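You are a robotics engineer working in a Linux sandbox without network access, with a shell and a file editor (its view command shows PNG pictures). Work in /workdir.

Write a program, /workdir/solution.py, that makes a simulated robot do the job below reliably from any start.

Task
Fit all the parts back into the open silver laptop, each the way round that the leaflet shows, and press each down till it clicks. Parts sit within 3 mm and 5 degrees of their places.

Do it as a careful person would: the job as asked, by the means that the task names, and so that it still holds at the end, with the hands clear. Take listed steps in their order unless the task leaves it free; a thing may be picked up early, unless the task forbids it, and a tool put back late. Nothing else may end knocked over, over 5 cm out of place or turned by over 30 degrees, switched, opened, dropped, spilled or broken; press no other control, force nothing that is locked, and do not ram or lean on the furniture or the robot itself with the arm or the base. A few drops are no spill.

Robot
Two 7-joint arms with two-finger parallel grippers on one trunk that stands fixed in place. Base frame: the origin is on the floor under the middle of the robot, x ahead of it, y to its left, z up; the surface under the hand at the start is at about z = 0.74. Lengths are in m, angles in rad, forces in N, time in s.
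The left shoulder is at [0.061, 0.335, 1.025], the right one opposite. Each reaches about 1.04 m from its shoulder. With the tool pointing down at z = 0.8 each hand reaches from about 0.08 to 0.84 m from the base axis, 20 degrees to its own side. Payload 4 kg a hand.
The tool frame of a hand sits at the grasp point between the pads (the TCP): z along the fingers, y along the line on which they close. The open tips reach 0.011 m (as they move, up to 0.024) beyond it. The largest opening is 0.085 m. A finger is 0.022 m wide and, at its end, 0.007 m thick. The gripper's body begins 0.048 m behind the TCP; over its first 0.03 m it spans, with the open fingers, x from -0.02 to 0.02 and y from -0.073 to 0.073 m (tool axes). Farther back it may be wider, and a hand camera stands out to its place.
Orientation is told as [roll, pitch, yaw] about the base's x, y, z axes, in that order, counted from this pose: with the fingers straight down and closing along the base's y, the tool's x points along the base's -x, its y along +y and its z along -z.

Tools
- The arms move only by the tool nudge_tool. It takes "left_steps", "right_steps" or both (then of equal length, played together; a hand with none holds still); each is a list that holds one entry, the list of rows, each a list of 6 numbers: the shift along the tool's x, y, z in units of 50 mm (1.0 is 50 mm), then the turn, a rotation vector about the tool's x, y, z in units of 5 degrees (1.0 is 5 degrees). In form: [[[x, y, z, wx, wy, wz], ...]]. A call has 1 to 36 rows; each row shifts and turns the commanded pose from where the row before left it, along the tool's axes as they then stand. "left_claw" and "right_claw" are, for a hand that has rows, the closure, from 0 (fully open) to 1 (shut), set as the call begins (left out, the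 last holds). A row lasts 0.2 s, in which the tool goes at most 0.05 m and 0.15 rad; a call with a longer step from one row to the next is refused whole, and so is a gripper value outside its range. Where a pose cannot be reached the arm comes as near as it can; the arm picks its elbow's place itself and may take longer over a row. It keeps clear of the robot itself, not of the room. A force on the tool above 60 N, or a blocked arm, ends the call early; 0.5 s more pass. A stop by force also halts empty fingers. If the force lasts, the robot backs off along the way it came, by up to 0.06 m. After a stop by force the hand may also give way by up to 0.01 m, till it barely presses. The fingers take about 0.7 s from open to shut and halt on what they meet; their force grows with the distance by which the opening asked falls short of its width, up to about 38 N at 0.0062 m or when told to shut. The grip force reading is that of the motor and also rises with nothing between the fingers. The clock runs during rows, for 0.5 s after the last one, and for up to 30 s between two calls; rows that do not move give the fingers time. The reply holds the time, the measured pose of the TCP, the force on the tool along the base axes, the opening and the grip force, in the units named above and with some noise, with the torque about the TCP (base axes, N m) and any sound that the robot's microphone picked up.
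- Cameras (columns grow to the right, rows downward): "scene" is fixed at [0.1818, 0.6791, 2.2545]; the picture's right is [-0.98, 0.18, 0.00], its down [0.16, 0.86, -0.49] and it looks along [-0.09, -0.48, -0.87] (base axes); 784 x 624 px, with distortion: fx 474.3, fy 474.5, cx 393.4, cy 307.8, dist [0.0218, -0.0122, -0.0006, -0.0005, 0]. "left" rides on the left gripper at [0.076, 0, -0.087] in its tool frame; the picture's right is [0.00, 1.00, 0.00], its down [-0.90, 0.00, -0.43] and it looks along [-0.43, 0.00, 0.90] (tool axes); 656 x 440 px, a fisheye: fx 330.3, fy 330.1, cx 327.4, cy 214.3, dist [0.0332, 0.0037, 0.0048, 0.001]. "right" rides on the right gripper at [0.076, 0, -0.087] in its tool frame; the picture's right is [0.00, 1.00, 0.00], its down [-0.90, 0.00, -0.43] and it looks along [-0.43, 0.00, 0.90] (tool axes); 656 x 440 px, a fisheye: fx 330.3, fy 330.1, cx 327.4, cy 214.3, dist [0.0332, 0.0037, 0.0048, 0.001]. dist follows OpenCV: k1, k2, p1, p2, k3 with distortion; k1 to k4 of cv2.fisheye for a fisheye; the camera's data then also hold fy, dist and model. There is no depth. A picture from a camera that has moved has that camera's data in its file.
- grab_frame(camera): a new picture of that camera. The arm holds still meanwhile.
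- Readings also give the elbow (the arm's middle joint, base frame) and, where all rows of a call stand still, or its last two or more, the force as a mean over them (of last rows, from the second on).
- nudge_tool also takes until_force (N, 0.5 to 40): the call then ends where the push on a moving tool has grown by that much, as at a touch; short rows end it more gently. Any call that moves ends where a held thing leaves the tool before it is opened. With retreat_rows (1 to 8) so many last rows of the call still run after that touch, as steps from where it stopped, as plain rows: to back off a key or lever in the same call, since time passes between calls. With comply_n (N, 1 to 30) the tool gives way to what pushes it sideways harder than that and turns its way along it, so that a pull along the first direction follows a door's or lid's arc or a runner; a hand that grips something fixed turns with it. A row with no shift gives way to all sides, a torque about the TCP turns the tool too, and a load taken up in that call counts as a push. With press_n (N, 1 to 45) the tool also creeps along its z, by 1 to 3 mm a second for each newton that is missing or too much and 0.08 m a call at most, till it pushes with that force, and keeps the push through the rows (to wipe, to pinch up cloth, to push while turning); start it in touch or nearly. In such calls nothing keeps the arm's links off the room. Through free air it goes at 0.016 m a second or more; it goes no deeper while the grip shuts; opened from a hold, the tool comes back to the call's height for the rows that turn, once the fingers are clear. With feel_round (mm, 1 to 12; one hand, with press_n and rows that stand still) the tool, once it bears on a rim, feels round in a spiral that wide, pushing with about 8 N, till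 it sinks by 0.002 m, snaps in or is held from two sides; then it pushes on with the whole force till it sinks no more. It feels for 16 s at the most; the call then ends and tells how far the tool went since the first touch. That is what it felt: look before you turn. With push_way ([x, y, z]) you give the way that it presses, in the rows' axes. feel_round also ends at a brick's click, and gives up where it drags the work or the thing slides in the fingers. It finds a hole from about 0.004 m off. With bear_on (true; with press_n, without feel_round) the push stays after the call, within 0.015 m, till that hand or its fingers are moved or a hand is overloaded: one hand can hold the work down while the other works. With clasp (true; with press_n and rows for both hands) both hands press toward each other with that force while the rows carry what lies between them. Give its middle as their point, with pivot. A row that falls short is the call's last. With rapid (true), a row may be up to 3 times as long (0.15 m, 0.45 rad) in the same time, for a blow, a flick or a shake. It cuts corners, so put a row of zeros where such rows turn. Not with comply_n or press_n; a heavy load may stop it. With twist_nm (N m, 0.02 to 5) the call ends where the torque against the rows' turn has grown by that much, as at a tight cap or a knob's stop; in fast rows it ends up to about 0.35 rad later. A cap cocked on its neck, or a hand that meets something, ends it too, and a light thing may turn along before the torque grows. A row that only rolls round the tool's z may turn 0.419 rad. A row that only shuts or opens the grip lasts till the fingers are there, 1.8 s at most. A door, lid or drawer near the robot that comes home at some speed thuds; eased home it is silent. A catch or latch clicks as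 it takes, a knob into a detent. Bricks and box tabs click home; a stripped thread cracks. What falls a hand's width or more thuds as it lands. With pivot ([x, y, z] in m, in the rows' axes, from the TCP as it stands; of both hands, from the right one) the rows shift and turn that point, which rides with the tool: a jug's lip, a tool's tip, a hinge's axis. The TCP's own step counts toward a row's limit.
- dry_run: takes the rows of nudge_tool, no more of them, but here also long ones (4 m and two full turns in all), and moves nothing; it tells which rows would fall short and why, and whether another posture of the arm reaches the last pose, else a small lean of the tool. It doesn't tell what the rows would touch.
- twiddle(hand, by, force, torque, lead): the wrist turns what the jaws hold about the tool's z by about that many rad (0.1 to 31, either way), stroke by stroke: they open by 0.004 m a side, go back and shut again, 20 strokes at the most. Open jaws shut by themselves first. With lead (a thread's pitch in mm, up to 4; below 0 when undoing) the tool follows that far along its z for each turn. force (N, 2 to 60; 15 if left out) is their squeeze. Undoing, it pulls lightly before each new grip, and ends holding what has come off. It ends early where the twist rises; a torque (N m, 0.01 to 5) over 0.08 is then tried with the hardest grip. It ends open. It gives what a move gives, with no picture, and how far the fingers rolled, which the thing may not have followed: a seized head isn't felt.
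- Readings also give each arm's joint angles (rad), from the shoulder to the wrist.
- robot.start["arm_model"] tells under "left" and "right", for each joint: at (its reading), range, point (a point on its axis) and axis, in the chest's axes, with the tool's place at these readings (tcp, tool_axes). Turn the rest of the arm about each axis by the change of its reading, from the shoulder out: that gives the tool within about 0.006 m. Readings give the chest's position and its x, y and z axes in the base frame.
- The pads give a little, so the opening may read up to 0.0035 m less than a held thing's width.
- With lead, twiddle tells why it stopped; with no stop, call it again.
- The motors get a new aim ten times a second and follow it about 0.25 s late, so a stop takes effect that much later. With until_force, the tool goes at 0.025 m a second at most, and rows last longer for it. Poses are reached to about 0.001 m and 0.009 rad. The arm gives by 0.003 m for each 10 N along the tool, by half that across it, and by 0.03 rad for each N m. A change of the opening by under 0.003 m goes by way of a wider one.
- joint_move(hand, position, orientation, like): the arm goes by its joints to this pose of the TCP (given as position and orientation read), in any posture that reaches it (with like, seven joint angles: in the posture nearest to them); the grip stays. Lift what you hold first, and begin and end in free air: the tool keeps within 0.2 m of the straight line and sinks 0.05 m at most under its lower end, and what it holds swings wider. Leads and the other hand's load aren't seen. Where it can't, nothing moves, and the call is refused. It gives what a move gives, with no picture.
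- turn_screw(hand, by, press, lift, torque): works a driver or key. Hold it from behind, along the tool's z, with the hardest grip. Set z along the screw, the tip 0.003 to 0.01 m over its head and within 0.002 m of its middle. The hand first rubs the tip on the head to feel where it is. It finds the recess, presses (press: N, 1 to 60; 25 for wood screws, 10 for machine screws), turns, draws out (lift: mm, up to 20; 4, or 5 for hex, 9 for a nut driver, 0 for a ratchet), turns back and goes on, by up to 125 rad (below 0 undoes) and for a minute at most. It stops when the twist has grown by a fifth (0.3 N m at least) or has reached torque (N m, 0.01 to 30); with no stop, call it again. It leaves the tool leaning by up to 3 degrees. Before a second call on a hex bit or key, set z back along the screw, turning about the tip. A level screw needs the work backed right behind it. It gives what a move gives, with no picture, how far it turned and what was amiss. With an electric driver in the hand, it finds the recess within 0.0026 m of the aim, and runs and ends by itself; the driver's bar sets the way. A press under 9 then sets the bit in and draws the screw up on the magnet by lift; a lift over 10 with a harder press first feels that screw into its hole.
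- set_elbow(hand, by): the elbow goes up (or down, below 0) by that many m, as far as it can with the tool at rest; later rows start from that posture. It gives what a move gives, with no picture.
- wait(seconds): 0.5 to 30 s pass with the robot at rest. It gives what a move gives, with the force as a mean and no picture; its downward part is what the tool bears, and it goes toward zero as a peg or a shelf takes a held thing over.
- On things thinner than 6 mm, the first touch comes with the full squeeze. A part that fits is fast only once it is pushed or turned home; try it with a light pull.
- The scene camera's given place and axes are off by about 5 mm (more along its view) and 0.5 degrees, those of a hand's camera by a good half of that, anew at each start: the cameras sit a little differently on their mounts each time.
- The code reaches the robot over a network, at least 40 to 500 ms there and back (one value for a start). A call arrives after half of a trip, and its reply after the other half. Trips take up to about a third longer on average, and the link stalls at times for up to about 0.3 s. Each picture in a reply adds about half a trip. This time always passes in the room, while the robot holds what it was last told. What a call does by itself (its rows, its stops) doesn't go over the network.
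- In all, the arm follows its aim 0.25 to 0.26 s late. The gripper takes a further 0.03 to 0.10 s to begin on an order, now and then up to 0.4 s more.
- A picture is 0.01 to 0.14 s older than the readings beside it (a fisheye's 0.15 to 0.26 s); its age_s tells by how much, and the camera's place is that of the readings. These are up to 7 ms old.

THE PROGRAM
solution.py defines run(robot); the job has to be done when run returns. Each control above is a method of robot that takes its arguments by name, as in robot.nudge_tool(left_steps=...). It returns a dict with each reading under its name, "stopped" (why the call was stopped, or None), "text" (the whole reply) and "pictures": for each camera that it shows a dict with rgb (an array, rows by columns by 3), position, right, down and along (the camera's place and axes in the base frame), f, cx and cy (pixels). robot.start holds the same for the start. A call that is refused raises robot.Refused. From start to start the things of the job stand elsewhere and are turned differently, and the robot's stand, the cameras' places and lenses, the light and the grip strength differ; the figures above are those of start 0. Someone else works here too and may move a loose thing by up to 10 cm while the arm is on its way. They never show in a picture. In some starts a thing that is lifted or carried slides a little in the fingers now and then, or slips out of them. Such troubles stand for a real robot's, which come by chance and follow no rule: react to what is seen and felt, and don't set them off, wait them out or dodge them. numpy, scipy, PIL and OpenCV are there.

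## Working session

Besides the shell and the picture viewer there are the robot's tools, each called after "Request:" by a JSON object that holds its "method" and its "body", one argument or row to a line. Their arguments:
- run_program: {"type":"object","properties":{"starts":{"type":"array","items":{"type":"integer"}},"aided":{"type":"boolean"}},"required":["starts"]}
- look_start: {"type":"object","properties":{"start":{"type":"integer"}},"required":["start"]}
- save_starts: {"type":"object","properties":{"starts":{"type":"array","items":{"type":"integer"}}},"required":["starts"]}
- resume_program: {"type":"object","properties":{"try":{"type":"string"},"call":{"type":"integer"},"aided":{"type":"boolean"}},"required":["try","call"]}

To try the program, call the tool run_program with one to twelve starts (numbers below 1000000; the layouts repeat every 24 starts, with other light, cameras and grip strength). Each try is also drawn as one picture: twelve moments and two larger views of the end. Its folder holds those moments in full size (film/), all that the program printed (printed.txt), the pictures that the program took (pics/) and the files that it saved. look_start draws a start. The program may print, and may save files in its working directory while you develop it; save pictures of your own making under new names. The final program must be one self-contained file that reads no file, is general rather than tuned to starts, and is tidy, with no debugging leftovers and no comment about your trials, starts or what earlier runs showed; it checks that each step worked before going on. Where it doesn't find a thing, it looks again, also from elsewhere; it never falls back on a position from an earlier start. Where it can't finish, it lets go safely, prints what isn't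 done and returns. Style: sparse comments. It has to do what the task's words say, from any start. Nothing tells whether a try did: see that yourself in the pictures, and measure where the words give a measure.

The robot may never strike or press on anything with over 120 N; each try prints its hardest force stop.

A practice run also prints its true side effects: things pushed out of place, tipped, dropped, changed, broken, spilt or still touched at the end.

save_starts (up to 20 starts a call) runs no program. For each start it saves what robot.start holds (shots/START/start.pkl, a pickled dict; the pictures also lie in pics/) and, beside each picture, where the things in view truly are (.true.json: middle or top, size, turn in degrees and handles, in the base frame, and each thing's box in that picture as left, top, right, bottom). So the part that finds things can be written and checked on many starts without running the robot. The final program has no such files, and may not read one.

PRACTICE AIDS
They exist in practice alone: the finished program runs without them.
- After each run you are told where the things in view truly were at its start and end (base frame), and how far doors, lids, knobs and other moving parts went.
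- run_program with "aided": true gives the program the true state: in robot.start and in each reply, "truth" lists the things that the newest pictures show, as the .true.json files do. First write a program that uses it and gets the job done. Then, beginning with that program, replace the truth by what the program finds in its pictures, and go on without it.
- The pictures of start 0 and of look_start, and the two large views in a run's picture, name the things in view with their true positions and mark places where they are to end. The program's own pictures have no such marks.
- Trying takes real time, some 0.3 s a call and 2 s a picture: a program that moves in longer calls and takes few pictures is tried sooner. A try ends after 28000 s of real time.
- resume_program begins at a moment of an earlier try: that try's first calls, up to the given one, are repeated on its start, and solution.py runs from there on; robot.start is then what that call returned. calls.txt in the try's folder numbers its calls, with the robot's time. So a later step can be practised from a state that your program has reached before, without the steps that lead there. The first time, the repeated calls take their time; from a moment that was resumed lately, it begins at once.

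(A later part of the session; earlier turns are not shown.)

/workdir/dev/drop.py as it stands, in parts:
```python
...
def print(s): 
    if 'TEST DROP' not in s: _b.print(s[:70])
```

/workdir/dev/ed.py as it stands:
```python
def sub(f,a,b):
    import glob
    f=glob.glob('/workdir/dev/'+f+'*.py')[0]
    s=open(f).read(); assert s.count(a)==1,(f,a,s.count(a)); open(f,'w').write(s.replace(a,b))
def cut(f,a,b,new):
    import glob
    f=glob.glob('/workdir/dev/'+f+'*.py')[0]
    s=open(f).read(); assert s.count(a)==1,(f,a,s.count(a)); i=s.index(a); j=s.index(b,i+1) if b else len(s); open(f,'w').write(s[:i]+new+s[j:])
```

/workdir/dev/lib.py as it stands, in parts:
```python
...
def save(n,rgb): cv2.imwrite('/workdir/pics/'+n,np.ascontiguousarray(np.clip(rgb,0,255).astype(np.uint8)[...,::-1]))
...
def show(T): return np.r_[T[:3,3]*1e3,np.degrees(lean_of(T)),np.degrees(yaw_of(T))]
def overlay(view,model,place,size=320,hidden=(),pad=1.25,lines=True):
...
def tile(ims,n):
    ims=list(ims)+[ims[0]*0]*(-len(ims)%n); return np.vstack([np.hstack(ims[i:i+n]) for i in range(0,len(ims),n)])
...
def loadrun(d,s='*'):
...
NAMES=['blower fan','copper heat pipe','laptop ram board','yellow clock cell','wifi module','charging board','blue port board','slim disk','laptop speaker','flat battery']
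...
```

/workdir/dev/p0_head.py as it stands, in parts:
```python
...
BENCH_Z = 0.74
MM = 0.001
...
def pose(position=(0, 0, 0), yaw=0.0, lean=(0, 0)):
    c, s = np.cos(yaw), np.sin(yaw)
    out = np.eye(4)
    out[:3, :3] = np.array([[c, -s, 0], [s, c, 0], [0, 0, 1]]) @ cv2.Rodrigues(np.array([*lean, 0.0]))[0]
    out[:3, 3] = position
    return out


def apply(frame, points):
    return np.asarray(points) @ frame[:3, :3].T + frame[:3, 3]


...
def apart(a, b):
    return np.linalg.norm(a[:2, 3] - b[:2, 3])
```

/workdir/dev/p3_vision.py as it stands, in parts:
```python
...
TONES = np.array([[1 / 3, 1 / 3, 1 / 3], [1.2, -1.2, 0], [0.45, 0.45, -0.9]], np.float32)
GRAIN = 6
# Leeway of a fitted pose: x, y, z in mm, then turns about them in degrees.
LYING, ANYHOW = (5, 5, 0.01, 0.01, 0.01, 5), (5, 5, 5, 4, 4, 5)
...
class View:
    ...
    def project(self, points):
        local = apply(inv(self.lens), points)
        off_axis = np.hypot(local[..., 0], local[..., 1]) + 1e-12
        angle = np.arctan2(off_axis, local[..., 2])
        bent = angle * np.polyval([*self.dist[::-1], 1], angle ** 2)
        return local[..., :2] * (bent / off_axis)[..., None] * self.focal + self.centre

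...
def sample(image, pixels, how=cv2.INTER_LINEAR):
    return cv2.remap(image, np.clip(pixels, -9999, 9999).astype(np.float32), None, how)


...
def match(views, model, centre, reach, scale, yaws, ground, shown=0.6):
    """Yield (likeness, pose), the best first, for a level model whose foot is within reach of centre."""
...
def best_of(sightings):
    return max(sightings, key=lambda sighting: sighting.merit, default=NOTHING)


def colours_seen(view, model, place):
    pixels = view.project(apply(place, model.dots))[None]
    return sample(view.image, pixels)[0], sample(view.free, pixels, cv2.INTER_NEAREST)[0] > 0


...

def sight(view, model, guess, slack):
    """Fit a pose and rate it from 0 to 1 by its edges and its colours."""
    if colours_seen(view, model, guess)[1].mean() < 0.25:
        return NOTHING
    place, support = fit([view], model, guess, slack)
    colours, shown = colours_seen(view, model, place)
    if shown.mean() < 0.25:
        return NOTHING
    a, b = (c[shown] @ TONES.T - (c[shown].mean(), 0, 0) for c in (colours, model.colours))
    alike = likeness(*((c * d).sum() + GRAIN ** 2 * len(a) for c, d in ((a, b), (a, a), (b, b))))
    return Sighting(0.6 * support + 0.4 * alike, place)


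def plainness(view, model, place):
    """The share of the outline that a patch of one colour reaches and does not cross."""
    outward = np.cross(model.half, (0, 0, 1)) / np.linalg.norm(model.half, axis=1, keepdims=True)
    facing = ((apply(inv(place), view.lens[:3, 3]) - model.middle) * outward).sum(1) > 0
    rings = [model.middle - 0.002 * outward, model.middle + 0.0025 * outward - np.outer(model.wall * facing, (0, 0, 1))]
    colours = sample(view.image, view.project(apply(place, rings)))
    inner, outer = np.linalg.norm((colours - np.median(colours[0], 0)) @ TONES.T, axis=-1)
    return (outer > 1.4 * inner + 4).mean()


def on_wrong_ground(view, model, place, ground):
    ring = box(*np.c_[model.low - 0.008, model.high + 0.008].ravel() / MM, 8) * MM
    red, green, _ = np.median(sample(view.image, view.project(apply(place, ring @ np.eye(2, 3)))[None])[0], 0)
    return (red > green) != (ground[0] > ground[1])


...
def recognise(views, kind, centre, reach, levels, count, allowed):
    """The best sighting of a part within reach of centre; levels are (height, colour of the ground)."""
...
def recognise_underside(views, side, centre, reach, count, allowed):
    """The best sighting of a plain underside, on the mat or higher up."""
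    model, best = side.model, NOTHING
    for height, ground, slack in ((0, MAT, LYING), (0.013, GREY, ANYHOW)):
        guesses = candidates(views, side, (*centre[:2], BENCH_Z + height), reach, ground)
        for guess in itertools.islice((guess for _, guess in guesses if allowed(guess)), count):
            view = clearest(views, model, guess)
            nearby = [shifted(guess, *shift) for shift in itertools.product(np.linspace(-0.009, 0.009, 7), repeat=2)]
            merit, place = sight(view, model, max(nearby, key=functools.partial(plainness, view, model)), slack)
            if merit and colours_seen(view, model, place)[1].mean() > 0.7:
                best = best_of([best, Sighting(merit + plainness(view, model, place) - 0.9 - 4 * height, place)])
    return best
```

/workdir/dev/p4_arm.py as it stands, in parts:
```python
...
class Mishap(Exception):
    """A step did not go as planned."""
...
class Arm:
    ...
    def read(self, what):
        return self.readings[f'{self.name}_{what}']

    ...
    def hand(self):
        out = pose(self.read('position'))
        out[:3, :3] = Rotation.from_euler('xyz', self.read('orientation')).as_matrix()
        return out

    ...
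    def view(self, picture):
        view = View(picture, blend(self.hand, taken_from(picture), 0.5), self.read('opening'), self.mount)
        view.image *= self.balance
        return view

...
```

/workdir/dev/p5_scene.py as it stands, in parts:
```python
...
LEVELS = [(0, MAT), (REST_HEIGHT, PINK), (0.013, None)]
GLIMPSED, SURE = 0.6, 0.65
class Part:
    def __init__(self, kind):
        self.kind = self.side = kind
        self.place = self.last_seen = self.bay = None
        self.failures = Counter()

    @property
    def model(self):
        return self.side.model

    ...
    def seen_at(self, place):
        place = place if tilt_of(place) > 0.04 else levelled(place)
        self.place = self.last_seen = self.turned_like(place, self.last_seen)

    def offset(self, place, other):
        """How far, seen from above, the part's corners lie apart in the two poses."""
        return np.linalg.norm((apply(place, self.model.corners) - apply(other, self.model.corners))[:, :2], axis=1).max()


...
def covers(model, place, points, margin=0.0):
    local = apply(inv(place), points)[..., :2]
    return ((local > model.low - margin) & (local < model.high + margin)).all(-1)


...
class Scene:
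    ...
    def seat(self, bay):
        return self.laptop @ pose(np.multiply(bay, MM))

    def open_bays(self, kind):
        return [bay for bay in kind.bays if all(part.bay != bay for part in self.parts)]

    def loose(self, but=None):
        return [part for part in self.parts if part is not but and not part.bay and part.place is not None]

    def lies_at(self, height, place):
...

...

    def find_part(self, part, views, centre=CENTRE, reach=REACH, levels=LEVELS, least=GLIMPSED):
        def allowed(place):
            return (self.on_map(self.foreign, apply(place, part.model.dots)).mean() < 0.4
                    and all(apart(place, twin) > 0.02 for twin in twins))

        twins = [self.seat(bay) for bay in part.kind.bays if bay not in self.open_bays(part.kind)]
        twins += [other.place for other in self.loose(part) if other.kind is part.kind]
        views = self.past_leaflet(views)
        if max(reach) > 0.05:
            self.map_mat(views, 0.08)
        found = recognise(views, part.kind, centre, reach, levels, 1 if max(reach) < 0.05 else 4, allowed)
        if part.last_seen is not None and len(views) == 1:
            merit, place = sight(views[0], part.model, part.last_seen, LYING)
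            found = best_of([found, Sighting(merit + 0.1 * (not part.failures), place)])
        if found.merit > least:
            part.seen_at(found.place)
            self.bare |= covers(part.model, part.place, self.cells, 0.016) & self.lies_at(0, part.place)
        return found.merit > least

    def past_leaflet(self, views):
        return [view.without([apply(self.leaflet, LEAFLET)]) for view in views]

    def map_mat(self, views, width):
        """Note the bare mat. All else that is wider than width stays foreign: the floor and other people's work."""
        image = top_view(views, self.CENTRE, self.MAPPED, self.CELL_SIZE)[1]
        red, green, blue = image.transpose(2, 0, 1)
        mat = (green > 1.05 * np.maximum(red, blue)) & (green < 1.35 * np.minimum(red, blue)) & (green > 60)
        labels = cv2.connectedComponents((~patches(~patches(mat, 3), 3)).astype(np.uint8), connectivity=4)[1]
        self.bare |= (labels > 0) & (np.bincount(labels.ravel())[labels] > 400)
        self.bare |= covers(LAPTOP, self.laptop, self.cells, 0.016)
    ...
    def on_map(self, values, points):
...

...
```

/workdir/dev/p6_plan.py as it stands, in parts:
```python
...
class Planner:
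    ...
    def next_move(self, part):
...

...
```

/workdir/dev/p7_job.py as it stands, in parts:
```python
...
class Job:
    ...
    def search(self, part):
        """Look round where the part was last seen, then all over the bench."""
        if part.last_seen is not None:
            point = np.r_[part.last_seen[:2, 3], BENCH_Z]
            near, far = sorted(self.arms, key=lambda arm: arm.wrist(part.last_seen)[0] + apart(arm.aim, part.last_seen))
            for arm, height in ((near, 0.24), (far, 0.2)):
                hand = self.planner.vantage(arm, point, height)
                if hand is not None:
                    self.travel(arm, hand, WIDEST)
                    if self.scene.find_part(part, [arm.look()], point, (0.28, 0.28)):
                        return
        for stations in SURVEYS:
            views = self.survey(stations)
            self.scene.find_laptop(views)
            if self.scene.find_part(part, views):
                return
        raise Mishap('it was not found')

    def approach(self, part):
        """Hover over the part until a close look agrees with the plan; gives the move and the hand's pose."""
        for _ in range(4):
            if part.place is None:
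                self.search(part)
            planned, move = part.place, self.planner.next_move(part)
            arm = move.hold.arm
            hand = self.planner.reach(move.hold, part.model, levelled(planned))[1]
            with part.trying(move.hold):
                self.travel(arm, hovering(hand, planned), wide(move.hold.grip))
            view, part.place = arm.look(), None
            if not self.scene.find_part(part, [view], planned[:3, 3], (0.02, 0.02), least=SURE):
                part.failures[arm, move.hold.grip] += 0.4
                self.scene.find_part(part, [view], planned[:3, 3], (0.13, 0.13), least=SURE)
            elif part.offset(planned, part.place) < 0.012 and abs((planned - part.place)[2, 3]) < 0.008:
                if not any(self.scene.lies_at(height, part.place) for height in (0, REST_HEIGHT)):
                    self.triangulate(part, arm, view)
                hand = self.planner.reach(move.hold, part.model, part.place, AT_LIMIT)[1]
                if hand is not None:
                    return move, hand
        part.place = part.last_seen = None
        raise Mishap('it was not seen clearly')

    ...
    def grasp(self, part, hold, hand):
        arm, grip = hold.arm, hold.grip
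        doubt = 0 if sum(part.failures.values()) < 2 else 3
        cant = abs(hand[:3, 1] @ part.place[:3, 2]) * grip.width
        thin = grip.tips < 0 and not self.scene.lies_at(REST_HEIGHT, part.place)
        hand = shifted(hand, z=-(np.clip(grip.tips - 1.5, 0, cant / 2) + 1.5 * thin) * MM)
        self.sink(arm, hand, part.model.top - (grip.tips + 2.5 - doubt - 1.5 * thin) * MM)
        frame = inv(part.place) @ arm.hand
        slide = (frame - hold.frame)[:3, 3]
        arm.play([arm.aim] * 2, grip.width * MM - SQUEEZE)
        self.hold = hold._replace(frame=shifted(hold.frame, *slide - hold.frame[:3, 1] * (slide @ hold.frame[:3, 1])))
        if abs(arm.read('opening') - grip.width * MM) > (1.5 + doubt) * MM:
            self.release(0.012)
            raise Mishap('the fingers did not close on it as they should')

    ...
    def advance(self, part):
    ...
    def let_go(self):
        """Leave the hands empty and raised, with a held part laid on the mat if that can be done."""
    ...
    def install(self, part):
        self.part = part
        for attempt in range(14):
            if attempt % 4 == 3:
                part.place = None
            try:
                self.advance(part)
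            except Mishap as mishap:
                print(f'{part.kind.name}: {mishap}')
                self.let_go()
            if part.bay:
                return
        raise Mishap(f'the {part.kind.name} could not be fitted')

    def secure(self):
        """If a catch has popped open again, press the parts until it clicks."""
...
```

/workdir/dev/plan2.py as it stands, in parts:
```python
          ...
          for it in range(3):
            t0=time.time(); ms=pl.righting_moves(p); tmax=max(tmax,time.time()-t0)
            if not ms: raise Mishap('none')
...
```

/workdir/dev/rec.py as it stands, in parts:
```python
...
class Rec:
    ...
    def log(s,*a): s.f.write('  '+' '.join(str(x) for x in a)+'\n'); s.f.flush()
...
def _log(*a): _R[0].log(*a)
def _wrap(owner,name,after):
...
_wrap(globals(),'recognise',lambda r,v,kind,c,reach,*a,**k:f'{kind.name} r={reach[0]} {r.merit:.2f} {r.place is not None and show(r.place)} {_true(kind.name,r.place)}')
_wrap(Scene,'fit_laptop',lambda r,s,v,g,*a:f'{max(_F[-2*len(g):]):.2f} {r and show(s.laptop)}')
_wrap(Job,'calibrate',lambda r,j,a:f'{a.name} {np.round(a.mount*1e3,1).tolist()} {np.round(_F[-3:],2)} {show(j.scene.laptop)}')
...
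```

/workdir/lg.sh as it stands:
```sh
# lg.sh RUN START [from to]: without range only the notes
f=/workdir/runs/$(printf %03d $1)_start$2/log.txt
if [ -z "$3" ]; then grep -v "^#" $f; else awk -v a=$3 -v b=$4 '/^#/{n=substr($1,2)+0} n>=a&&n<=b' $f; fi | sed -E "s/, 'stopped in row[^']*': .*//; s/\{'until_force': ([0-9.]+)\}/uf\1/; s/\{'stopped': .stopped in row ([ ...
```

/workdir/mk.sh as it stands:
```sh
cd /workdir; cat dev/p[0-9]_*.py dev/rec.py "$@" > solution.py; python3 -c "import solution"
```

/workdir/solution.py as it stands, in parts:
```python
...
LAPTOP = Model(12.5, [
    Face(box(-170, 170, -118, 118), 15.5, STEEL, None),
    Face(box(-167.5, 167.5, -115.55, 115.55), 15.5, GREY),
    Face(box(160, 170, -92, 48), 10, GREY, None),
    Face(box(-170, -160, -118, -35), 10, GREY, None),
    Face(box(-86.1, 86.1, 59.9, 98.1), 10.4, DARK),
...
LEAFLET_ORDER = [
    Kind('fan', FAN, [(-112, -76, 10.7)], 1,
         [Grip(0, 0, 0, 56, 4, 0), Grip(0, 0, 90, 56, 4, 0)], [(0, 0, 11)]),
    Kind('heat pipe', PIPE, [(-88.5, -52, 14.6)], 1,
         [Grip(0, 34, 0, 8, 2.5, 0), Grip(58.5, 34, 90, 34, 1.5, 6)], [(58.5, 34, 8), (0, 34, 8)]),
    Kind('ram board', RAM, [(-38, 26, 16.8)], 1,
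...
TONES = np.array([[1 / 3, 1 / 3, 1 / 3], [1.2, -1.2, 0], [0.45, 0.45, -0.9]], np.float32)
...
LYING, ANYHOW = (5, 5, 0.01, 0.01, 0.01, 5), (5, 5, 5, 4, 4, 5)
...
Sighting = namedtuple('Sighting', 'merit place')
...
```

```bash
cd /workdir/dev && python3 - <<'P'
from ed import *
sub('p3',"GRAIN = 6\n","")
sub('p3','''def sight(view, model, guess, slack):
    """Fit a pose and rate it from 0 to 1 by its edges and its colours."""''','''def sight(view, model, guess, slack, sheen=0):
    """Fit a pose and rate it from 0 to 1 by its edges and its colours, which may vary by sheen."""''')
sub('p3',"GRAIN ** 2","sheen ** 2")
cut('p3',"    rings = [model.middle - 0.002","def on_wrong_ground",'''    beyond = model.middle + 0.0025 * outward - np.outer(model.wall * facing, (0, 0, 1))
    rings = [model.middle - 0.002 * outward, model.middle * (0.4, 0.4, 1), beyond]
    colours = sample(view.image, view.project(apply(place, rings)))
    rim, core, outside = np.linalg.norm((colours - np.median(colours[0], 0)) @ TONES.T, axis=-1)
    return (outside > 1.4 * np.maximum(rim, core) + 4).mean()


''')
sub('p3',"""            merit, place = sight(view, model, max(nearby, key=functools.partial(plainness, view, model)), slack)
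""","""            merit, place = sight(view, model, max(nearby, key=functools.partial(plainness, view, model)), slack, 12)
""")
sub('p3',"plainness(view, model, place) - 0.9 - 4 * height, place)","plainness(view, model, place) - 1, place)")
sub('p5',"""        self.failures = Counter()
""","""        self.handled = False
        self.failures = Counter()
""")
cut('p5',"    def find_part(","    def past_leaflet",'''    def find_part(self, part, views, centre=CENTRE, reach=REACH, levels=LEVELS, least=GLIMPSED):
        def allowed(place):
            return (self.on_map(self.foreign, apply(place, part.model.dots)).mean() < 0.4
                    and all(apart(place, twin) > 0.02 for twin in twins))

        def borne(place):
            on_mat = self.on_map(self.bare, place[:3, 3]).all() and not covers(LAPTOP, self.laptop, place[:3, 3])
            return allowed(place) and on_mat == (place[2, 3] == BENCH_Z)

        twins = [self.seat(bay) for bay in part.kind.bays if bay not in self.open_bays(part.kind)]
        twins += [other.place for other in self.loose(part) if other.kind is part.kind]
        views, count = self.past_leaflet(views), 1
        if max(reach) > 0.05:
            self.map_mat(views, 0.08)
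            count = 4
        sightings = [(recognise(views, part.kind, centre, reach, levels, count, allowed), part.kind)]
        if part.handled and (side := UNDERSIDES.get(part.kind.name)):
            sightings.append((recognise_underside(views, side, centre, reach, 2 * count, borne), side))
        found, side = max(sightings, key=lambda pair: pair[0].merit)
        if part.last_seen is not None and len(views) == 1 and (side is part.kind or found.merit < least):
            merit, place = sight(views[0], part.kind.model, part.last_seen, LYING)
            found, side = best_of([sightings[0][0], Sighting(merit + 0.1 * (not part.failures), place)]), part.kind
        if found.merit > least:
            part.side = side
            part.seen_at(found.place)
            self.bare |= covers(part.model, part.place, self.cells, 0.016) & self.lies_at(0, part.place)
        return found.merit > least

''')
sub('p7',"""        arm, grip = hold.arm, hold.grip
        doubt =""","""        arm, grip, part.handled = hold.arm, hold.grip, True
        doubt =""")
sub('p7',"""            planned, move = part.place, self.planner.next_move(part)
""","""            planned, side, move = part.place, part.side, self.planner.next_move(part)
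""")
sub('p7',"""            elif part.offset(planned, part.place) < 0.012 and abs(""","""            elif part.side is side and part.offset(planned, part.place) < 0.012 and abs(""")
sub('rec',"_wrap(Scene,'fit_laptop'","_wrap(globals(),'recognise_underside',lambda r,*a:f'{r.merit:.2f} {r.place is not None and show(r.place)}')\n_wrap(Scene,'fit_laptop'")
P
cat > t15.py <<'P'
# close and search views of every run: which side wins?
exec(open('/workdir/dev/lib.py').read())
import re,sys
from multiprocessing import Pool
cv2.setNumThreads(1)
N=dict(zip([k.name for k in LEAFLET_ORDER],NAMES)); M={}
def spy(n):
    f=globals()[n]
    def g(*a): M[n]=f(*a); return M[n]
    globals()[n]=g
spy('recognise'); spy('recognise_underside')
def job(d):
    run,s=int(os.path.basename(d)[:3]),int(d.split('start')[1]); V=loadrun(run,s); out=[]; cnt=Counter()
    st=pickle.load(open(sorted(glob.glob(d+'/state*.pkl'))[0],'rb')); sc=Scene(); sc.laptop=st['laptop']; sc.leaflet=st['leaflet']
    sc.map_mat(sc.past_leaflet([v for k,v in V.items() if v.hand[2,3]>.9 and (k<30 or k>9000)]),.19)
    for l in open(d+'/log.txt'):
        if m:=re.match(r'#(\d+) grab',l): n=int(m[1])
        if m:=re.search(r'fit_laptop \S+ \((.*?)\)',l): x=[float(q) for q in m[1].split()]; sc.laptop=pose(np.array(x[:3])*MM,np.radians(x[-1]))
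        if (m:=re.search(r'recognise (.*?) r=(0.02|0.28) (\S+) \((.*?)\)(?: T\((\S+) (\S+) (\S+) \S+ t(\d+))?',l)) and m[1] in UNDERSIDES:
            under=int(m[8] or 0)>140
            if float(m[3])<.62 and not under or cnt[m[1],under]>7: continue
            cnt[m[1],under]+=1
            p=[p for p in sc.parts if p.kind.name==m[1]][0]; p.handled=True; p.place=p.last_seen=None; p.side=p.kind
            c=np.array([float(q) for q in (m.groups()[4:7] if under else m[4].split()[:3])])*MM
            if c[2]==.74: sc.bare|=np.linalg.norm(sc.cells-c,axis=-1)<.03
            sc.find_part(p,[V[n]],c,(float(m[2]),)*2); a,b=M['recognise'].merit,M['recognise_underside'].merit; p.place=None
            out.append((m[1],under,round(float(b-a if under else a-b),2),round(float(b if under else a),2),f'{run}:{s}:{n}'))
    return out
with Pool(2) as p: R=sum(p.map(job,[d for r in sys.argv[1:] for d in sorted(glob.glob('/workdir/runs/%03d_*'%int(r)))]),[])
for k in UNDERSIDES:
    for u in(False,True):
        if L:=sorted(r[2:] for r in R if r[:2]==(k,u)): print(k,'under' if u else 'up',len(L),*L[:4])
P
cd ..; OMP_NUM_THREADS=1 python3 dev/t15.py 16 17 18
```

```text
ram board up 53 (0.31, 0.92, '17:1206:53') (0.32, 0.95, '17:1203:53') (0.32, 0.96, '17:1215:51') (0.34, 0.97, '16:59:70')
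clock cell up 39 (0.35, 0.91, '18:2418:91') (0.49, 0.71, '17:1223:65') (0.5, 0.8, '18:2401:189') (0.61, 0.66, '17:1217:68')
clock cell under 8 (0.03, 0.76, '18:2409:189') (0.11, 0.8, '18:2409:154') (0.17, 0.73, '18:2409:159') (0.21, 0.78, '18:2409:157')
wifi module up 41 (0.35, 0.66, '18:2418:168') (0.35, 0.7, '18:2401:251') (0.4, 0.62, '18:2418:129') (0.51, 0.87, '18:2418:151')
wifi module under 16 (-0.46, 0.11, '18:2421:243') (-0.26, 0.32, '18:2421:239') (-0.25, 0.07, '18:2421:255') (0.0, 0.0, '18:2421:237')
charging board up 25 (0.51, 0.71, '17:1219:112') (0.53, 0.81, '18:2401:288') (0.6, 0.6, '17:1212:105') (0.61, 0.89, '17:1212:102')
port board up 33 (0.53, 0.83, '18:2401:308') (0.55, 0.84, '16:52:98') (0.62, 0.91, '16:59:123') (0.65, 0.96, '17:1206:104')
speaker up 54 (0.65, 0.96, '16:61:147') (0.69, 0.95, '18:2401:364') (0.69, 0.96, '17:1212:145') (0.71, 0.71, '18:2401:390')
speaker under 8 (0.18, 0.48, '18:2418:392') (0.23, 0.56, '18:2418:363') (0.28, 0.58, '18:2418:305') (0.31, 0.59, '18:2418:302')
```

```bash
cd /workdir/dev && python3 - <<'P'
from ed import *
sub('p3',"plainness(view, model, place) - 1, place)","plainness(view, model, place) - 0.88, place)")
sub('p5',"""        self.handled = False
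""","""        self.handled, self.vain_searches = False, 0
""")
sub('p7',"""        raise Mishap('it was not found')""","""        part.vain_searches += 1
        raise Mishap('it was not found')""")
sub('p7',"for attempt in range(14):","for attempt in range(18):")
sub('p7',"""            if part.bay:
                return
        raise Mishap(f'the""","""            if part.bay:
                return
            if part.vain_searches == 3:
                break
        raise Mishap(f'the""")
P
cat > over2.py <<'P'
# test: turn each small part upside down on purpose before it is fitted
_install=Job.install; _fm=Planner.fitting_moves
def _inst(self,part):
    self.part=part
    if part.kind.name in UNDERSIDES and not part.handled and part is not self.scene.parts[9]:
        Planner.fitting_moves=Planner.righting_moves
        for attempt in range(3):
            try:
                self.advance(part)
                if part.place is None: break
            except Mishap as e:
                _log('setup',e); self.let_go()
        Planner.fitting_moves=_fm; part.failures.clear(); _log('SETUP DONE',part.kind.name)
    _install(self,part)
Job.install=_inst
P
cd ..; sed -i 's/ms=pl.righting_moves(p)/p.side=UNDERSIDES[p.kind.name]; ms=pl.righting_moves(p)/' dev/plan2.py; python3 dev/plan2.py | grep -c FAIL;  python3 dev/plansim.py | grep '!!'; sh mk.sh dev/over2.py
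```

```text
1
```

Request:
{"method": "run_program", "body": {
  "starts": [5,20,23,9],
  "aided": true
}}

```text
start 5: the program ran to its end; ended at 1165 s after 466 calls; force stops 0; side effects: none; picture: runs/021_start5/film.png
truly, at the start (base frame, m): silver laptop middle [0.63, 0.04, 0.75], turned -86.0 degrees; blower fan middle [0.347, 0.236, 0.745], turned -71.0 degrees; copper heat pipe middle [0.648, 0.327, 0.744], turned -103.0 degrees; laptop ram board middle [0.531, -0.228, 0.756], turned -80.0 degrees; wifi module middle [0.612, -0.195, 0.756], turned -80.0 degrees; yellow clock cell middle [0.621, -0.242, 0.757], turned -80.0 degrees; slim disk middle [0.739, -0.314, 0.744], turned 34.0 degrees; blue port board middle [0.546, -0.306, 0.758], turned -80.0 degrees; charging board middle [0.629, -0.292, 0.76], turned -80.0 degrees; flat battery middle [0.866, 0.291, 0.745], turned 170.0 degrees; laptop speaker middle [0.367, 0.045, 0.745], turned -24.0 degrees; laptop speaker middle [0.433, 0.312, 0.745], turned 69.0 degrees; pink parts rest middle [0.574, -0.253, 0.747], turned -80.0 degrees; power module middle [0.543, 0.512, 0.766], turned -90.0 degrees; red ram stick middle [0.685, 0.508, 0.763], turned -90.0 degrees; finned heat sink middle [0.543, 0.59, 0.763], turned -90.0 degrees
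truly, at the end (base frame, m): silver laptop middle [0.63, 0.04, 0.75], turned -86.0 degrees; blower fan middle [0.547, 0.146, 0.756], turned -86.0 degrees; copper heat pipe middle [0.573, 0.125, 0.759], turned -86.0 degrees; laptop ram board middle [0.653, 0.079, 0.759], turned -87.0 degrees; wifi module middle [0.571, -0.01, 0.757], turned -86.0 degrees; yellow clock cell middle [0.572, -0.056, 0.756], turned 123.0 degrees; slim disk middle [0.643, -0.04, 0.756], turned -86.0 degrees; blue port board middle [0.584, -0.111, 0.758], turned -86.0 degrees; charging board middle [0.66, -0.108, 0.76], turned -86.0 degrees; flat battery middle [0.709, 0.045, 0.756], turned -86.0 degrees; laptop speaker middle [0.725, -0.086, 0.756], turned 94.0 degrees; laptop speaker middle [0.707, 0.177, 0.756], turned -87.0 degrees; cooler fan middle [0.523, 0.688, 0.753], turned -90.0 degrees; finned heat sink middle [0.543, 0.59, 0.763], turned -90.0 degrees; card rack middle [0.623, 0.612, 0.747], turned -90.0 degrees; black video plug middle [0.625, -0.565, 0.745], turned -90.0 degrees
ram board: stopped in row 4 (left hand): the held thing left the tool; the commanded pose is now the measured one
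All parts have clicked home.

start 20: the program ran to its end; ended at 590 s after 295 calls; force stops 0; side effects: none; picture: runs/021_start20/film.png
truly, at the start (base frame, m): silver laptop middle [0.503, 0.036, 0.75], turned -83.0 degrees; blower fan middle [0.435, 0.408, 0.745], turned -175.0 degrees; copper heat pipe middle [0.64, 0.334, 0.744], turned -96.0 degrees; laptop ram board middle [0.52, -0.288, 0.756], turned -72.0 degrees; wifi module middle [0.596, -0.244, 0.756], turned -72.0 degrees; yellow clock cell middle [0.611, -0.289, 0.757], turned -72.0 degrees; slim disk middle [0.869, -0.328, 0.744], turned 28.0 degrees; blue port board middle [0.548, -0.363, 0.758], turned -72.0 degrees; charging board middle [0.627, -0.337, 0.76], turned -72.0 degrees; flat battery middle [0.748, 0.339, 0.745], turned -94.0 degrees; laptop speaker middle [0.894, 0.28, 0.745], turned 130.0 degrees; laptop speaker middle [0.439, 0.291, 0.745], turned -39.0 degrees; pink parts rest middle [0.567, -0.307, 0.747], turned -72.0 degrees; black video plug middle [0.625, -0.565, 0.745], turned -90.0 degrees; leaflet middle [0.814, -0.012, 0.873], turned -90.0 degrees
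truly, at the end (base frame, m): silver laptop middle [0.504, 0.037, 0.75], turned -83.0 degrees; blower fan middle [0.414, 0.138, 0.756], turned -83.0 degrees; copper heat pipe middle [0.441, 0.118, 0.759], turned -83.0 degrees; laptop ram board middle [0.525, 0.078, 0.759], turned -83.0 degrees; wifi module middle [0.596, -0.244, 0.756], turned -72.0 degrees; yellow clock cell middle [0.611, -0.289, 0.757], turned -72.0 degrees; slim disk middle [0.869, -0.328, 0.744], turned 28.0 degrees; blue port board middle [0.548, -0.363, 0.758], turned -72.0 degrees; charging board middle [0.627, -0.337, 0.76], turned -72.0 degrees; flat battery middle [0.748, 0.339, 0.745], turned -94.0 degrees; laptop speaker middle [0.894, 0.28, 0.745], turned 130.0 degrees; laptop speaker middle [0.439, 0.291, 0.745], turned -39.0 degrees; cooler fan middle [0.523, 0.688, 0.753], turned -90.0 degrees; finned heat sink middle [0.543, 0.59, 0.763], turned -90.0 degrees; power module middle [0.543, 0.512, 0.766], turned -90.0 degrees; processor middle [0.603, 0.7, 0.756], turned -90.0 degrees
ram board: it lies out of reach
ram board: it lies out of reach
ram board: it slipped out of the fingers
ram board: the fingers did not close on it as they should
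ram board: the fingers did not close on it as they should
ram board: the fingers did not close on it as they should
ram board: the fingers did not close on it as they should
ram board: the fingers did not close on it as they should
ram board: the fingers did not close on it as they should
ram board: the fingers did not close on it as they should
ram board: the fingers did not close on it as they should
ram board: the fingers did not close on it as they should
ram board: the fingers did not close on it as they should
ram board: the fingers did not close on it as they should
ram board: the fingers did not close on it as they should
ram board: the fingers did not close on it as they should
Stopping: the ram board could not be fitted
Not fitted: ram board, clock cell, wifi module, charging board, port board, disk, speaker, speaker, battery

start 23: the program ran to its end; ended at 1402 s after 501 calls; force stops 0; side effects: none; picture: runs/021_start23/film.png
truly, at the start (base frame, m): silver laptop middle [0.512, 0.079, 0.75], turned 25.0 degrees; blower fan middle [0.576, 0.359, 0.745], turned 76.0 degrees; copper heat pipe middle [0.689, 0.392, 0.744], turned -90.0 degrees; laptop ram board middle [0.57, -0.189, 0.756], turned -91.0 degrees; wifi module middle [0.656, -0.172, 0.756], turned -91.0 degrees; yellow clock cell middle [0.656, -0.22, 0.757], turned -91.0 degrees; slim disk middle [0.785, -0.29, 0.744], turned -161.0 degrees; blue port board middle [0.571, -0.269, 0.758], turned -91.0 degrees; charging board middle [0.655, -0.27, 0.76], turned -91.0 degrees; flat battery middle [0.861, 0.353, 0.745], turned 15.0 degrees; laptop speaker middle [0.548, 0.461, 0.745], turned 8.0 degrees; laptop speaker middle [0.488, 0.349, 0.745], turned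 -178.0 degrees; pink parts rest middle [0.608, -0.221, 0.747], turned -91.0 degrees; power module middle [0.593, 0.562, 0.766], turned -90.0 degrees; red ram stick middle [0.735, 0.558, 0.763], turned -90.0 degrees; finned heat sink middle [0.593, 0.64, 0.763], turned -90.0 degrees
truly, at the end (base frame, m): silver laptop middle [0.52, 0.083, 0.75], turned 25.0 degrees; blower fan middle [0.449, -0.033, 0.756], turned 25.0 degrees; copper heat pipe middle [0.461, -0.002, 0.759], turned 25.0 degrees; laptop ram board middle [0.474, 0.09, 0.759], turned 24.0 degrees; wifi module middle [0.587, 0.045, 0.757], turned 25.0 degrees; yellow clock cell middle [0.63, 0.063, 0.756], turned -128.0 degrees; slim disk middle [0.785, -0.29, 0.744], turned -161.0 degrees; blue port board middle [0.347, 0.282, 0.744], turned -31.0 degrees; charging board middle [0.647, 0.163, 0.76], turned 24.0 degrees; flat battery middle [0.861, 0.353, 0.745], turned 15.0 degrees; laptop speaker middle [0.548, 0.461, 0.745], turned 8.0 degrees; laptop speaker middle [0.488, 0.349, 0.745], turned -178.0 degrees; finned heat sink middle [0.593, 0.64, 0.763], turned -90.0 degrees; power module middle [0.593, 0.562, 0.766], turned -90.0 degrees; cooler fan middle [0.573, 0.738, 0.753], turned -90.0 degrees; processor middle [0.653, 0.75, 0.756], turned -90.0 degrees
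ram board: the fingers did not close on it as they should
ram board: it slipped out of the fingers
ram board: the fingers did not close on it as they should
ram board: stopped in row 4 (left hand): the held thing left the tool; the commanded pose is now the measured one
ram board: the fingers did not close on it as they should
port board: it was not found
port board: it was not found
port board: it was not found
Stopping: the port board could not be fitted
Not fitted: port board, disk, speaker, speaker, battery

start 9: the program ran to its end; ended at 1492 s after 603 calls; force stops 0; side effects: none; picture: runs/021_start9/film.png
truly, at the start (base frame, m): silver laptop middle [0.527, -0.04, 0.75], turned -167.0 degrees; blower fan middle [0.476, 0.322, 0.745], turned -164.0 degrees; copper heat pipe middle [0.637, 0.233, 0.744], turned -100.0 degrees; laptop ram board middle [0.42, -0.274, 0.756], turned -94.0 degrees; wifi module middle [0.507, -0.262, 0.756], turned -94.0 degrees; yellow clock cell middle [0.503, -0.31, 0.757], turned -94.0 degrees; slim disk middle [0.6, -0.273, 0.744], turned -64.0 degrees; blue port board middle [0.416, -0.354, 0.758], turned -94.0 degrees; charging board middle [0.5, -0.36, 0.76], turned -94.0 degrees; flat battery middle [0.808, 0.284, 0.745], turned -147.0 degrees; laptop speaker middle [0.5, 0.198, 0.745], turned -108.0 degrees; laptop speaker middle [0.403, 0.213, 0.745], turned 165.0 degrees; pink parts rest middle [0.455, -0.308, 0.747], turned -94.0 degrees; power module middle [0.543, 0.412, 0.766], turned -90.0 degrees
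truly, at the end (base frame, m): silver laptop middle [0.527, -0.04, 0.75], turned -167.0 degrees; blower fan middle [0.619, 0.059, 0.756], turned -167.0 degrees; copper heat pipe middle [0.602, 0.031, 0.759], turned -167.0 degrees; laptop ram board middle [0.571, -0.059, 0.759], turned -167.0 degrees; wifi module middle [0.469, 0.01, 0.757], turned -167.0 degrees; yellow clock cell middle [0.423, 0.002, 0.756], turned 176.0 degrees; slim disk middle [0.6, -0.273, 0.744], turned -64.0 degrees; blue port board middle [0.56, -0.493, 0.744], turned 83.0 degrees; charging board middle [0.386, -0.093, 0.76], turned -167.0 degrees; flat battery middle [0.808, 0.284, 0.745], turned -147.0 degrees; laptop speaker middle [0.5, 0.198, 0.745], turned -108.0 degrees; laptop speaker middle [0.403, 0.213, 0.745], turned 165.0 degrees; cooler fan middle [0.523, 0.588, 0.753], turned -90.0 degrees; finned heat sink middle [0.543, 0.49, 0.763], turned -90.0 degrees; processor middle [0.603, 0.6, 0.756], turned -90.0 degrees; power module middle [0.543, 0.412, 0.766], turned -90.0 degrees
ram board: stopped in row 16 (right hand): the held thing left the tool; the commanded pose is now the measured one
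ram board: the fingers met something on the way down
ram board: the fingers met something on the way down
ram board: it was not seen clearly
ram board: the fingers did not close on it as they should
ram board: stopped in row 4 (right hand): the held thing left the tool; the commanded pose is now the measured one
ram board: stopped in row 4 (right hand): the held thing left the tool; the commanded pose is now the measured one
ram board: the fingers did not close on it as they should
port board: it was not found
port board: it was not found
port board: it was not found
Stopping: the port board could not be fitted
Not fitted: port board, disk, speaker, speaker, battery
```

```bash
cd /workdir && n=$(grep -B3 "slipped out" runs/021_start20/log.txt | grep -o "^#[0-9]*" | head -1 | tr -d '#'); sh lg.sh 21 20 $((n-9)) $((n+14)) | grep -v "creep\|underside" | sed -E 's/ o=\[[^]]*\]//' | cut -c1-150; grep "heard" runs/021_start20/log.txt | sed -E 's/ t=.*heard/ /' | cut -c1-30 | paste -s;  for s in 23 9; do grep -A40 "SETUP DONE port" runs/021_start$s/log.txt | grep "grab\|recog" | head -3 | cut -c1-130; done; grep -n "fit_laptop" runs/021_start23/log.txt | awk '{k=int(substr($4,2)/3)} k!=p{print} {p=k}'
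```

```text
#110 r n=24 d=[-20.4,-11.6,-40.1] {'claw': 0.0} p=[402.3,-362.4,892.7] F=[-0.05,-0.26,0.02] w=0.0851 g=0.1 
#111 grab right 
  see ram board r=0.28 0.85 (410.6 -342.1 740 -100.3) T(410 -342 740 -100 t0)
  == ram board insert right cost 4.6 w=30 frame (0 0 21.6 0) to (523.9 76.9 756.8 -82.8)
#112 r n=10 d=[20.0,-8.2,78.4] {'claw': 0.506} p=[410.4,-340.5,815.2] F=[-0.26,-0.27,-0.03] w=0.0425 g=0.1 
#113 grab right 
  see ram board r=0.02 0.91 (410.4 -342 740 -100.4) T(410 -342 740 -100 t0)
#114 r n=16 d=[0.1,-0.3,53.5] uf5 p=[410.3,-341.5,762.3] F=[-0.3,0.1,0.0] w=0.0425 g=0.1 STOP16: touch"
#115 r n=2 d=[0.0,0.0,0.0] {'claw': 0.718} p=[410.6,-341.6,763.7] F=[-0.12,0.13,3.62] w=0.0302 g=25.4 
  grasp w=0.0302 (-0.5 0 22.3 0)
#116 r n=5 d=[0.0,0.0,-53.3]  p=[409.8,-341.6,816.3] F=[-0.7,-0.2,-0.2] w=0.0302 g=25.1 
#117 r n=14 d=[432.1,102.6,0.5]  p=[524.6,77.9,817.1] F=[0.14,0.65,-0.22] w=0.0302 g=25.0 
#118 grab right 
  check_hold 0.96 0.96 (0 -0.2 22.5 0.2) -> (524.7 77.9 794.6 0.2 0.1 -83.5) T(525 77 793 -84 t0)
  fit_laptop 0.98 (503.6 36.3 740 -82.8)
#119 r n=22 d=[-0.2,0.6,42.0] uf3 p=[525.1,77.3,783.3] F=[-0.8,-0.2,3.7] w=0.0229 g=0.4 STOP16: touch",'heard': 'snap'
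  !! lower it slipped out of the fingers
#120 r n=3 d=[0.0,0.0,0.0] {'claw': 0.589} p=[525.1,77.1,781.1] F=[-0.03,0.18,0.81] w=0.0349 g=0.1 
#121 r n=3 d=[0.0,0.0,-25.0]  p=[524.9,77.3,806.5] F=[0.1,-0.5,-0.2] w=0.0349 g=0.1 
#122 r n=4 d=[-4.2,1.0,-85.3] {'claw': 0.0} p=[527.5,72.8,892.7] F=[-0.26,-0.36,1.06] w=0.0852 g=0.1 
#123 grab right 
  see ram board r=0.28 0.91 (523.9 77.2 757.2 1 -0.5 -83.1) T(524 77 757 -83 t0)
  == ram board insert left cost 6.7 w=30 frame (0 0 21.6 180) to (524.6 77.3 756.8 -82.8)
#124 r n=25 d=[-810.2,213.2,-86.9]  p=[296.5,-627.6,980.5] F=[-0.61,-0.07,0.22] w=0.0852 g=0.0 
#125 l n=20 d=[591.8,274.9,165.2] {'claw': 0.506} p=[525.0,77.7,814.1] F=[0.11,-0.65,-0.01] w=0.0423 g=0.0 
#126 grab left 
  see ram board r=0.02 0.91 (524 77.5 756.3 -0.8 0.9 -83.2) T(524 77 757 -83 t0)
#127 l n=4 d=[0.1,60.3,-0.1]  p=[465.8,69.9,814.7] F=[-0.72,0.08,0.09] w=0.0423 g=0.1 
#128 grab left 
#129 l n=5 d=[-0.1,-119.6,0.1]  p=[584.0,85.2,812.7] F=[0.52,0.03,0.16] w=0.0423 g=0.0 
#130 grab left 
#131 l n=4 d=[0.2,60.2,-0.6]  p=[524.1,78.2,814.1] F=[-0.45,0.1,0.04] w=0.0423 g=0.1 
  triangulate 0.96 (524 76.6 757.3 -83.2)
#132 l n=12 d=[0.6,0.0,36.2] uf5 p=[524.2,76.8,781.8] F=[-0.6,0.1,-0.2] w=0.0423 g=0.0 STOP12: touch"
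#133 l n=2 d=[0.0,0.0,0.0] {'claw': 0.718} p=[524.3,76.6,783.3] F=[-0.2,-0.04,2.23] w=0.0245 g=0.3 
#32 ': 'snap', 'stopped in row	#45 ': 'snap', 'stopped in row	#119 ': 'snap', 'stopped in ro
#416 grab left 
  recognise port board r=0.28 0.38 (393.4 52 740 123.8) T(347 282 740 -31 t180)
  recognise_underside 0.09 (435.2 53.6 754 -1.3 -0.2 117.2)
#495 grab right 
  recognise port board r=0.28 0.39 (592.2 -288.3 754.7 7 -4.8 27) T(560 -493 740 83 t180)
  recognise_underside 0.01 (409.9 -274.9 755.1 0.9 -0.1 -4.2)
17:  fit_laptop 0.97 (510.2 75.7 740 24.9)
333:  fit_laptop 0.97 (520.1 82.8 740 24.8)
703:  fit_laptop 0.44 False
726:  fit_laptop 0.96 (520.3 82 740 24.7)
755:  fit_laptop 0.89 (518.4 83.9 740 24.8)
778:  fit_laptop 0.97 (520.2 82.2 740 24.7)
807:  fit_laptop 0.27 False
830:  fit_laptop 0.96 (520.2 81.8 740 24.7)
```

```bash
cd /workdir && head -333 runs/021_start23/log.txt | grep -E "stopped|==|!!|SETUP|heard" | sed -E "s/ t=\S+//; s/ d=\[[^]]*\]//; s/ j=\[[^]]*\]//; s/ g=\S+//; s/, 'stopped in row.*//; s/frame.*//; s/\{'stopped': .stopped in/STOP/; s/\{'until_force': (.*)\} p/uf\1 p/" | tail -n +9 | cut -c1-165; python3 - <<'P'
exec(open('/workdir/dev/lib.py').read())
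ims=[]
for s,n,T in((23,416,pose((.347,.282,.74),np.radians(-31))),(9,495,pose((.56,-.493,.74),np.radians(83)))):
    V=loadrun(21,s); v=V[n]; m=UNDERSIDES['port board'].model; print(np.median(colours_seen(v,m,T)[0],0)); ims.append(overlay(v,m,T,240))
    if s==23:
        last=None
        for k,v in V.items():
            for t in v.truth or []:
                if t['name']=='silver laptop' and t['centre']!=last: print(k,t['centre']); last=t['centre']
save('a.png',tile(ims,2))
P
```

```text
  next_move == ram board overturn right cost 13.7 w=30 
#77 r n=19 uf3 p=[413.0, 419.6, 774.3] o=[0.002, -0.977, 2.077] F=[0.4, 0.2, 0.2] w=0.0302 STOP row 19 (right hand): touch"
  SETUP DONE ram board
  next_move == ram board shift left cost 4.7 w=30 
  !! grasp the fingers did not close on it as they should
  next_move == ram board shift left cost 7.2 w=30 
  next_move == ram board shift left cost 10.8 w=30 
#103 l n=19 uf3 p=[650.1, 397.0, 765.4] o=[-0.002, 0.209, -1.595] F=[0.3, -0.5, 0.1] w=0.0299 STOP row 17 (left hand): touch"
  next_move == ram board overturn left cost 16.7 w=30 
#118 l n=19 uf3 p=[650.4, 389.3, 777.4] o=[0.002, -0.974, 1.548] F=[-0.3, 0.2, 0.1] w=0.03 STOP row 19 (left hand): touch"
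  next_move == ram board insert left cost 4.6 w=30 
#127 l n=1 uf5 p=[650.6, 391.7, 762.3] o=[0.0, 0.003, 1.562] F=[-0.2, 0.6, 0.8] w=0.0414 STOP row 1 (left hand): touch"
#132 l n=22 uf3 p=[468.7, 87.3, 809.6] o=[0.0, -0.002, -2.712] F=[0.6, 0.5, -0.9] w=0.0269 STOP row 3 (left hand): the held thing left the tool; the commanded pose i
#133 l n=36 uf3 p=[467.9, 86.3, 786.5] o=[0.0, -0.002, -2.712] F=[0.0, 0.3, 0.0] w=0.0237 STOP row 30 (left hand): touch"
  !! lower it slipped out of the fingers
  next_move == ram board insert right cost 6.9 w=30 
#146 r n=12 uf5 p=[471.3, 77.4, 781.3] o=[0.105, -0.005, -2.665] F=[0.1, -0.2, 0.2] w=0.0419 STOP row 12 (right hand): touch"
  !! grasp the fingers did not close on it as they should
  next_move == ram board insert left cost 8.6 w=67.6 
#161 l n=4  p=[471.9, 80.6, 795.3] o=[-0.003, 0.122, 2.033] F=[0.6, 0.3, 1.2] w=0.0609 STOP row 4 (left hand): the held thing left the tool; the commanded pose is no
  !! advance stopped in row 4 (left hand): the held thing left the tool; the commanded pose is now the measured one
  next_move == ram board insert left cost 9.1 w=30 
#173 l n=12 uf5 p=[474.2, 85.5, 783.9] o=[-0.178, 0.0, 0.466] F=[0.7, 0.2, 0.6] w=0.0425 STOP row 12 (left hand): touch"
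  !! grasp the fingers did not close on it as they should
  next_move == ram board insert right cost 10.7 w=67.6 
[108.59 123.53  88.75]
2 [0.512, 0.079, 0.75]
165 [0.513, 0.079, 0.75]
194 [0.52, 0.083, 0.75]
[115.37 130.52  93.01]
```

View /workdir/pics/a.png

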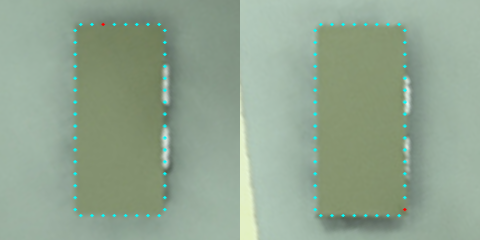

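```bash
cd /workdir && cat > dev/ramstat.py <<'P'
import glob,re,sys,numpy as np
for d in [d for r in sys.argv[1:] for d in sorted(glob.glob('runs/%03d_*'%int(r)))]:
    L=open(d+'/log.txt').read().split('\n'); part=None
    for i,l in enumerate(L):
        if m:=re.search(r'== (\w+).* (insert|shift|rake|overturn) (\w+) cost \S+ w=(\S+) frame \((.*?)\)',l): part=m
        if m:=re.search(r'recognise .* r=0.02 .* T\((.*?)\)',l): seen=m[1].split()
        if (l.startswith('  grasp') or 'did not close' in l) and part[1]=='ram' and not (seen[2]=='754' and seen[4]=='t0'):
            C=[x for x in L[i-6:i] if re.match(r'#\d+ t=',x)]
            k=[j for j,x in enumerate(C) if 'claw' in x and 'n=2 ' in x][-1]
            f=lambda x:(re.search(r'p=\[.*?, .*?, (.*?)\]',x)[1],re.search(r'F=\[.*?, .*?, (.*?)\]',x)[1],re.search(r' w=(\S+)',x)[1],re.search(r' g=(\S+)',x)[1])
            nxt=next(x for x in L[i+1:]+['=='] if '==' in x or '!!' in x)
            print(d[5:].replace('_start',':'),C[k].split()[0],part[2][:5],'w',part[4],'p',part[5].split()[-2] if len(part[5].split())>4 else 0,seen[2],seen[4],*f(C[k-1])[:2],'->',*f(C[k]),'FAIL' if '!!' in l else 'LOST' if '!!' in nxt else 'ok')
P
python3 dev/ramstat.py 18 19 21 | grep " 740 "; sh lg.sh 21 23 184 194 | grep -v "creep\|underside" | sed -E 's/ o=\[[^]]*\]//' | cut -c1-150
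```

```text
018:2401 #134 inser w 30 p 0 740 t0 762.4 -0.1 -> 763.6 1.83 0.0299 16.7 LOST
018:2409 #133 inser w 67.6 p 0 740 t0 754.6 -0.5 -> 757.4 4.33 0.0676 37.6 ok
019:0 #44 overt w 30 p 66 740 t0 759.2 9.6 -> 759.5 10.72 0.03 29.0 ok
019:5 #41 overt w 30 p 66 740 t0 760.6 2.0 -> 761.7 3.82 0.0257 3.7 FAIL
021:20 #69 overt w 30 p 58 740 t0 761.1 0.8 -> 761.6 3.57 0.03 25.3 ok
021:20 #85 shift w 30 p 0 740 t180 762.1 2.1 -> 763.4 5.54 0.0302 22.1 LOST
021:20 #102 overt w 30 p 58 740 t180 760.9 5.6 -> 761.6 6.76 0.0299 25.9 ok
021:20 #115 inser w 30 p 0 740 t0 762.3 0.0 -> 763.7 3.62 0.0302 25.4 LOST
021:23 #73 overt w 30 p 58 740 t0 761.1 3.3 -> 761.7 4.71 0.0302 19.7 ok
021:23 #89 shift w 30 p 0 740 t180 762.2 1.2 -> 764.0 3.68 0.0243 0.1 FAIL
021:23 #100 shift w 30 p 12 740 t180 763.9 1.8 -> 765.4 7.2 0.0299 16.6 ok
021:23 #114 overt w 30 p 58 740 t179 761.0 5.3 -> 761.7 6.1 0.03 19.5 ok
021:23 #128 inser w 30 p 0 740 t0 762.3 0.8 -> 763.7 3.61 0.0301 16.9 LOST
021:5 #75 overt w 30 p 58 740 t0 760.9 4.7 -> 761.6 6.45 0.0296 15.2 ok
021:5 #92 overt w 30 p 58 740 t180 761.2 9.1 -> 761.8 9.78 0.0299 15.7 ok
021:5 #113 inser w 30 p 0 740 t0 762.1 9.2 -> 763.4 11.86 0.0299 16.0 LOST
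021:5 #127 inser w 30 p 0 740 t0 762.0 9.8 -> 763.4 13.43 0.0298 15.7 ok
021:9 #67 overt w 30 p 58 740 t0 761.0 2.0 -> 761.7 3.04 0.0299 15.4 ok
021:9 #84 overt w 30 p 58 740 t180 760.8 5.5 -> 761.9 7.22 0.03 14.9 LOST
021:9 #224 overt w 30 p 58 740 t180 761.0 5.7 -> 761.9 8.05 0.0297 16.4 ok
021:9 #241 inser w 30 p 0 740 t0 762.8 -0.5 -> 768.2 3.33 0.0238 0.0 FAIL
021:9 #254 inser w 30 p 0 740 t0 762.1 11.9 -> 765.1 13.29 0.026 6.2 LOST
021:9 #264 inser w 67.6 p 0 740 t0 753.1 -0.6 -> 759.0 6.38 0.0644 6.8 LOST
021:9 #277 inser w 30 p -4 740 t0 762.6 8.4 -> 766.1 11.25 0.0249 4.1 FAIL
021:9 #288 inser w 67.6 p 0 740 t0 753.7 0.2 -> 757.2 3.23 0.0676 15.9 ok
#184 grab right 
#185 r n=5 d=[0.3,-120.7,-0.1]  p=[423.1,50.5,806.3] F=[-0.98,-0.39,-0.19] w=0.079 g=0.0 
#186 grab right 
#187 r n=4 d=[0.7,59.7,-0.5]  p=[474.9,79.9,808.3] F=[0.17,0.28,0.31] w=0.079 g=0.0 
  triangulate 0.93 (475 79.8 759 -1.2 -2.8 26.7)
#188 r n=12 d=[1.1,-1.4,34.5] uf5 p=[474.6,79.2,774.1] F=[-0.3,-2.1,2.6] w=0.0798 g=1.4 
#189 r n=1 d=[0.5,-0.1,1.2] uf5 p=[473.7,79.9,773.0] F=[-1.7,-2.0,4.1] w=0.0808 g=2.2 
#190 r n=1 d=[-0.2,0.3,0.5] uf5 p=[473.5,80.0,772.6] F=[-2.2,-1.0,3.1] w=0.0808 g=3.1 
#191 r n=2 d=[0.0,0.0,0.0] {'claw': 0.275} p=[473.0,81.1,775.1] F=[-4.12,-1.52,7.65] w=0.0678 g=17.1 
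  grasp w=0.0678 (0 0.5 13.7 -90)
#192 r n=4 d=[-0.8,1.9,-39.1]  p=[474.2,80.6,810.6] F=[0.9,0.8,0.1] w=0.0678 g=16.3 
#193 r n=3 d=[9.2,-4.3,3.6]  p=[467.7,86.6,807.3] F=[-0.18,-0.11,-0.09] w=0.0678 g=17.0 
#194 grab right 
  check_hold 0.61 0.99 (-1 -0.8 16.4 2.6 7.2 -90.8) -> (468.4 85.5 790.9 -7.1 2.8 26) T(468 86 786 25 t9)
  fit_laptop 0.97 (520.1 82.8 740 24.8)
```

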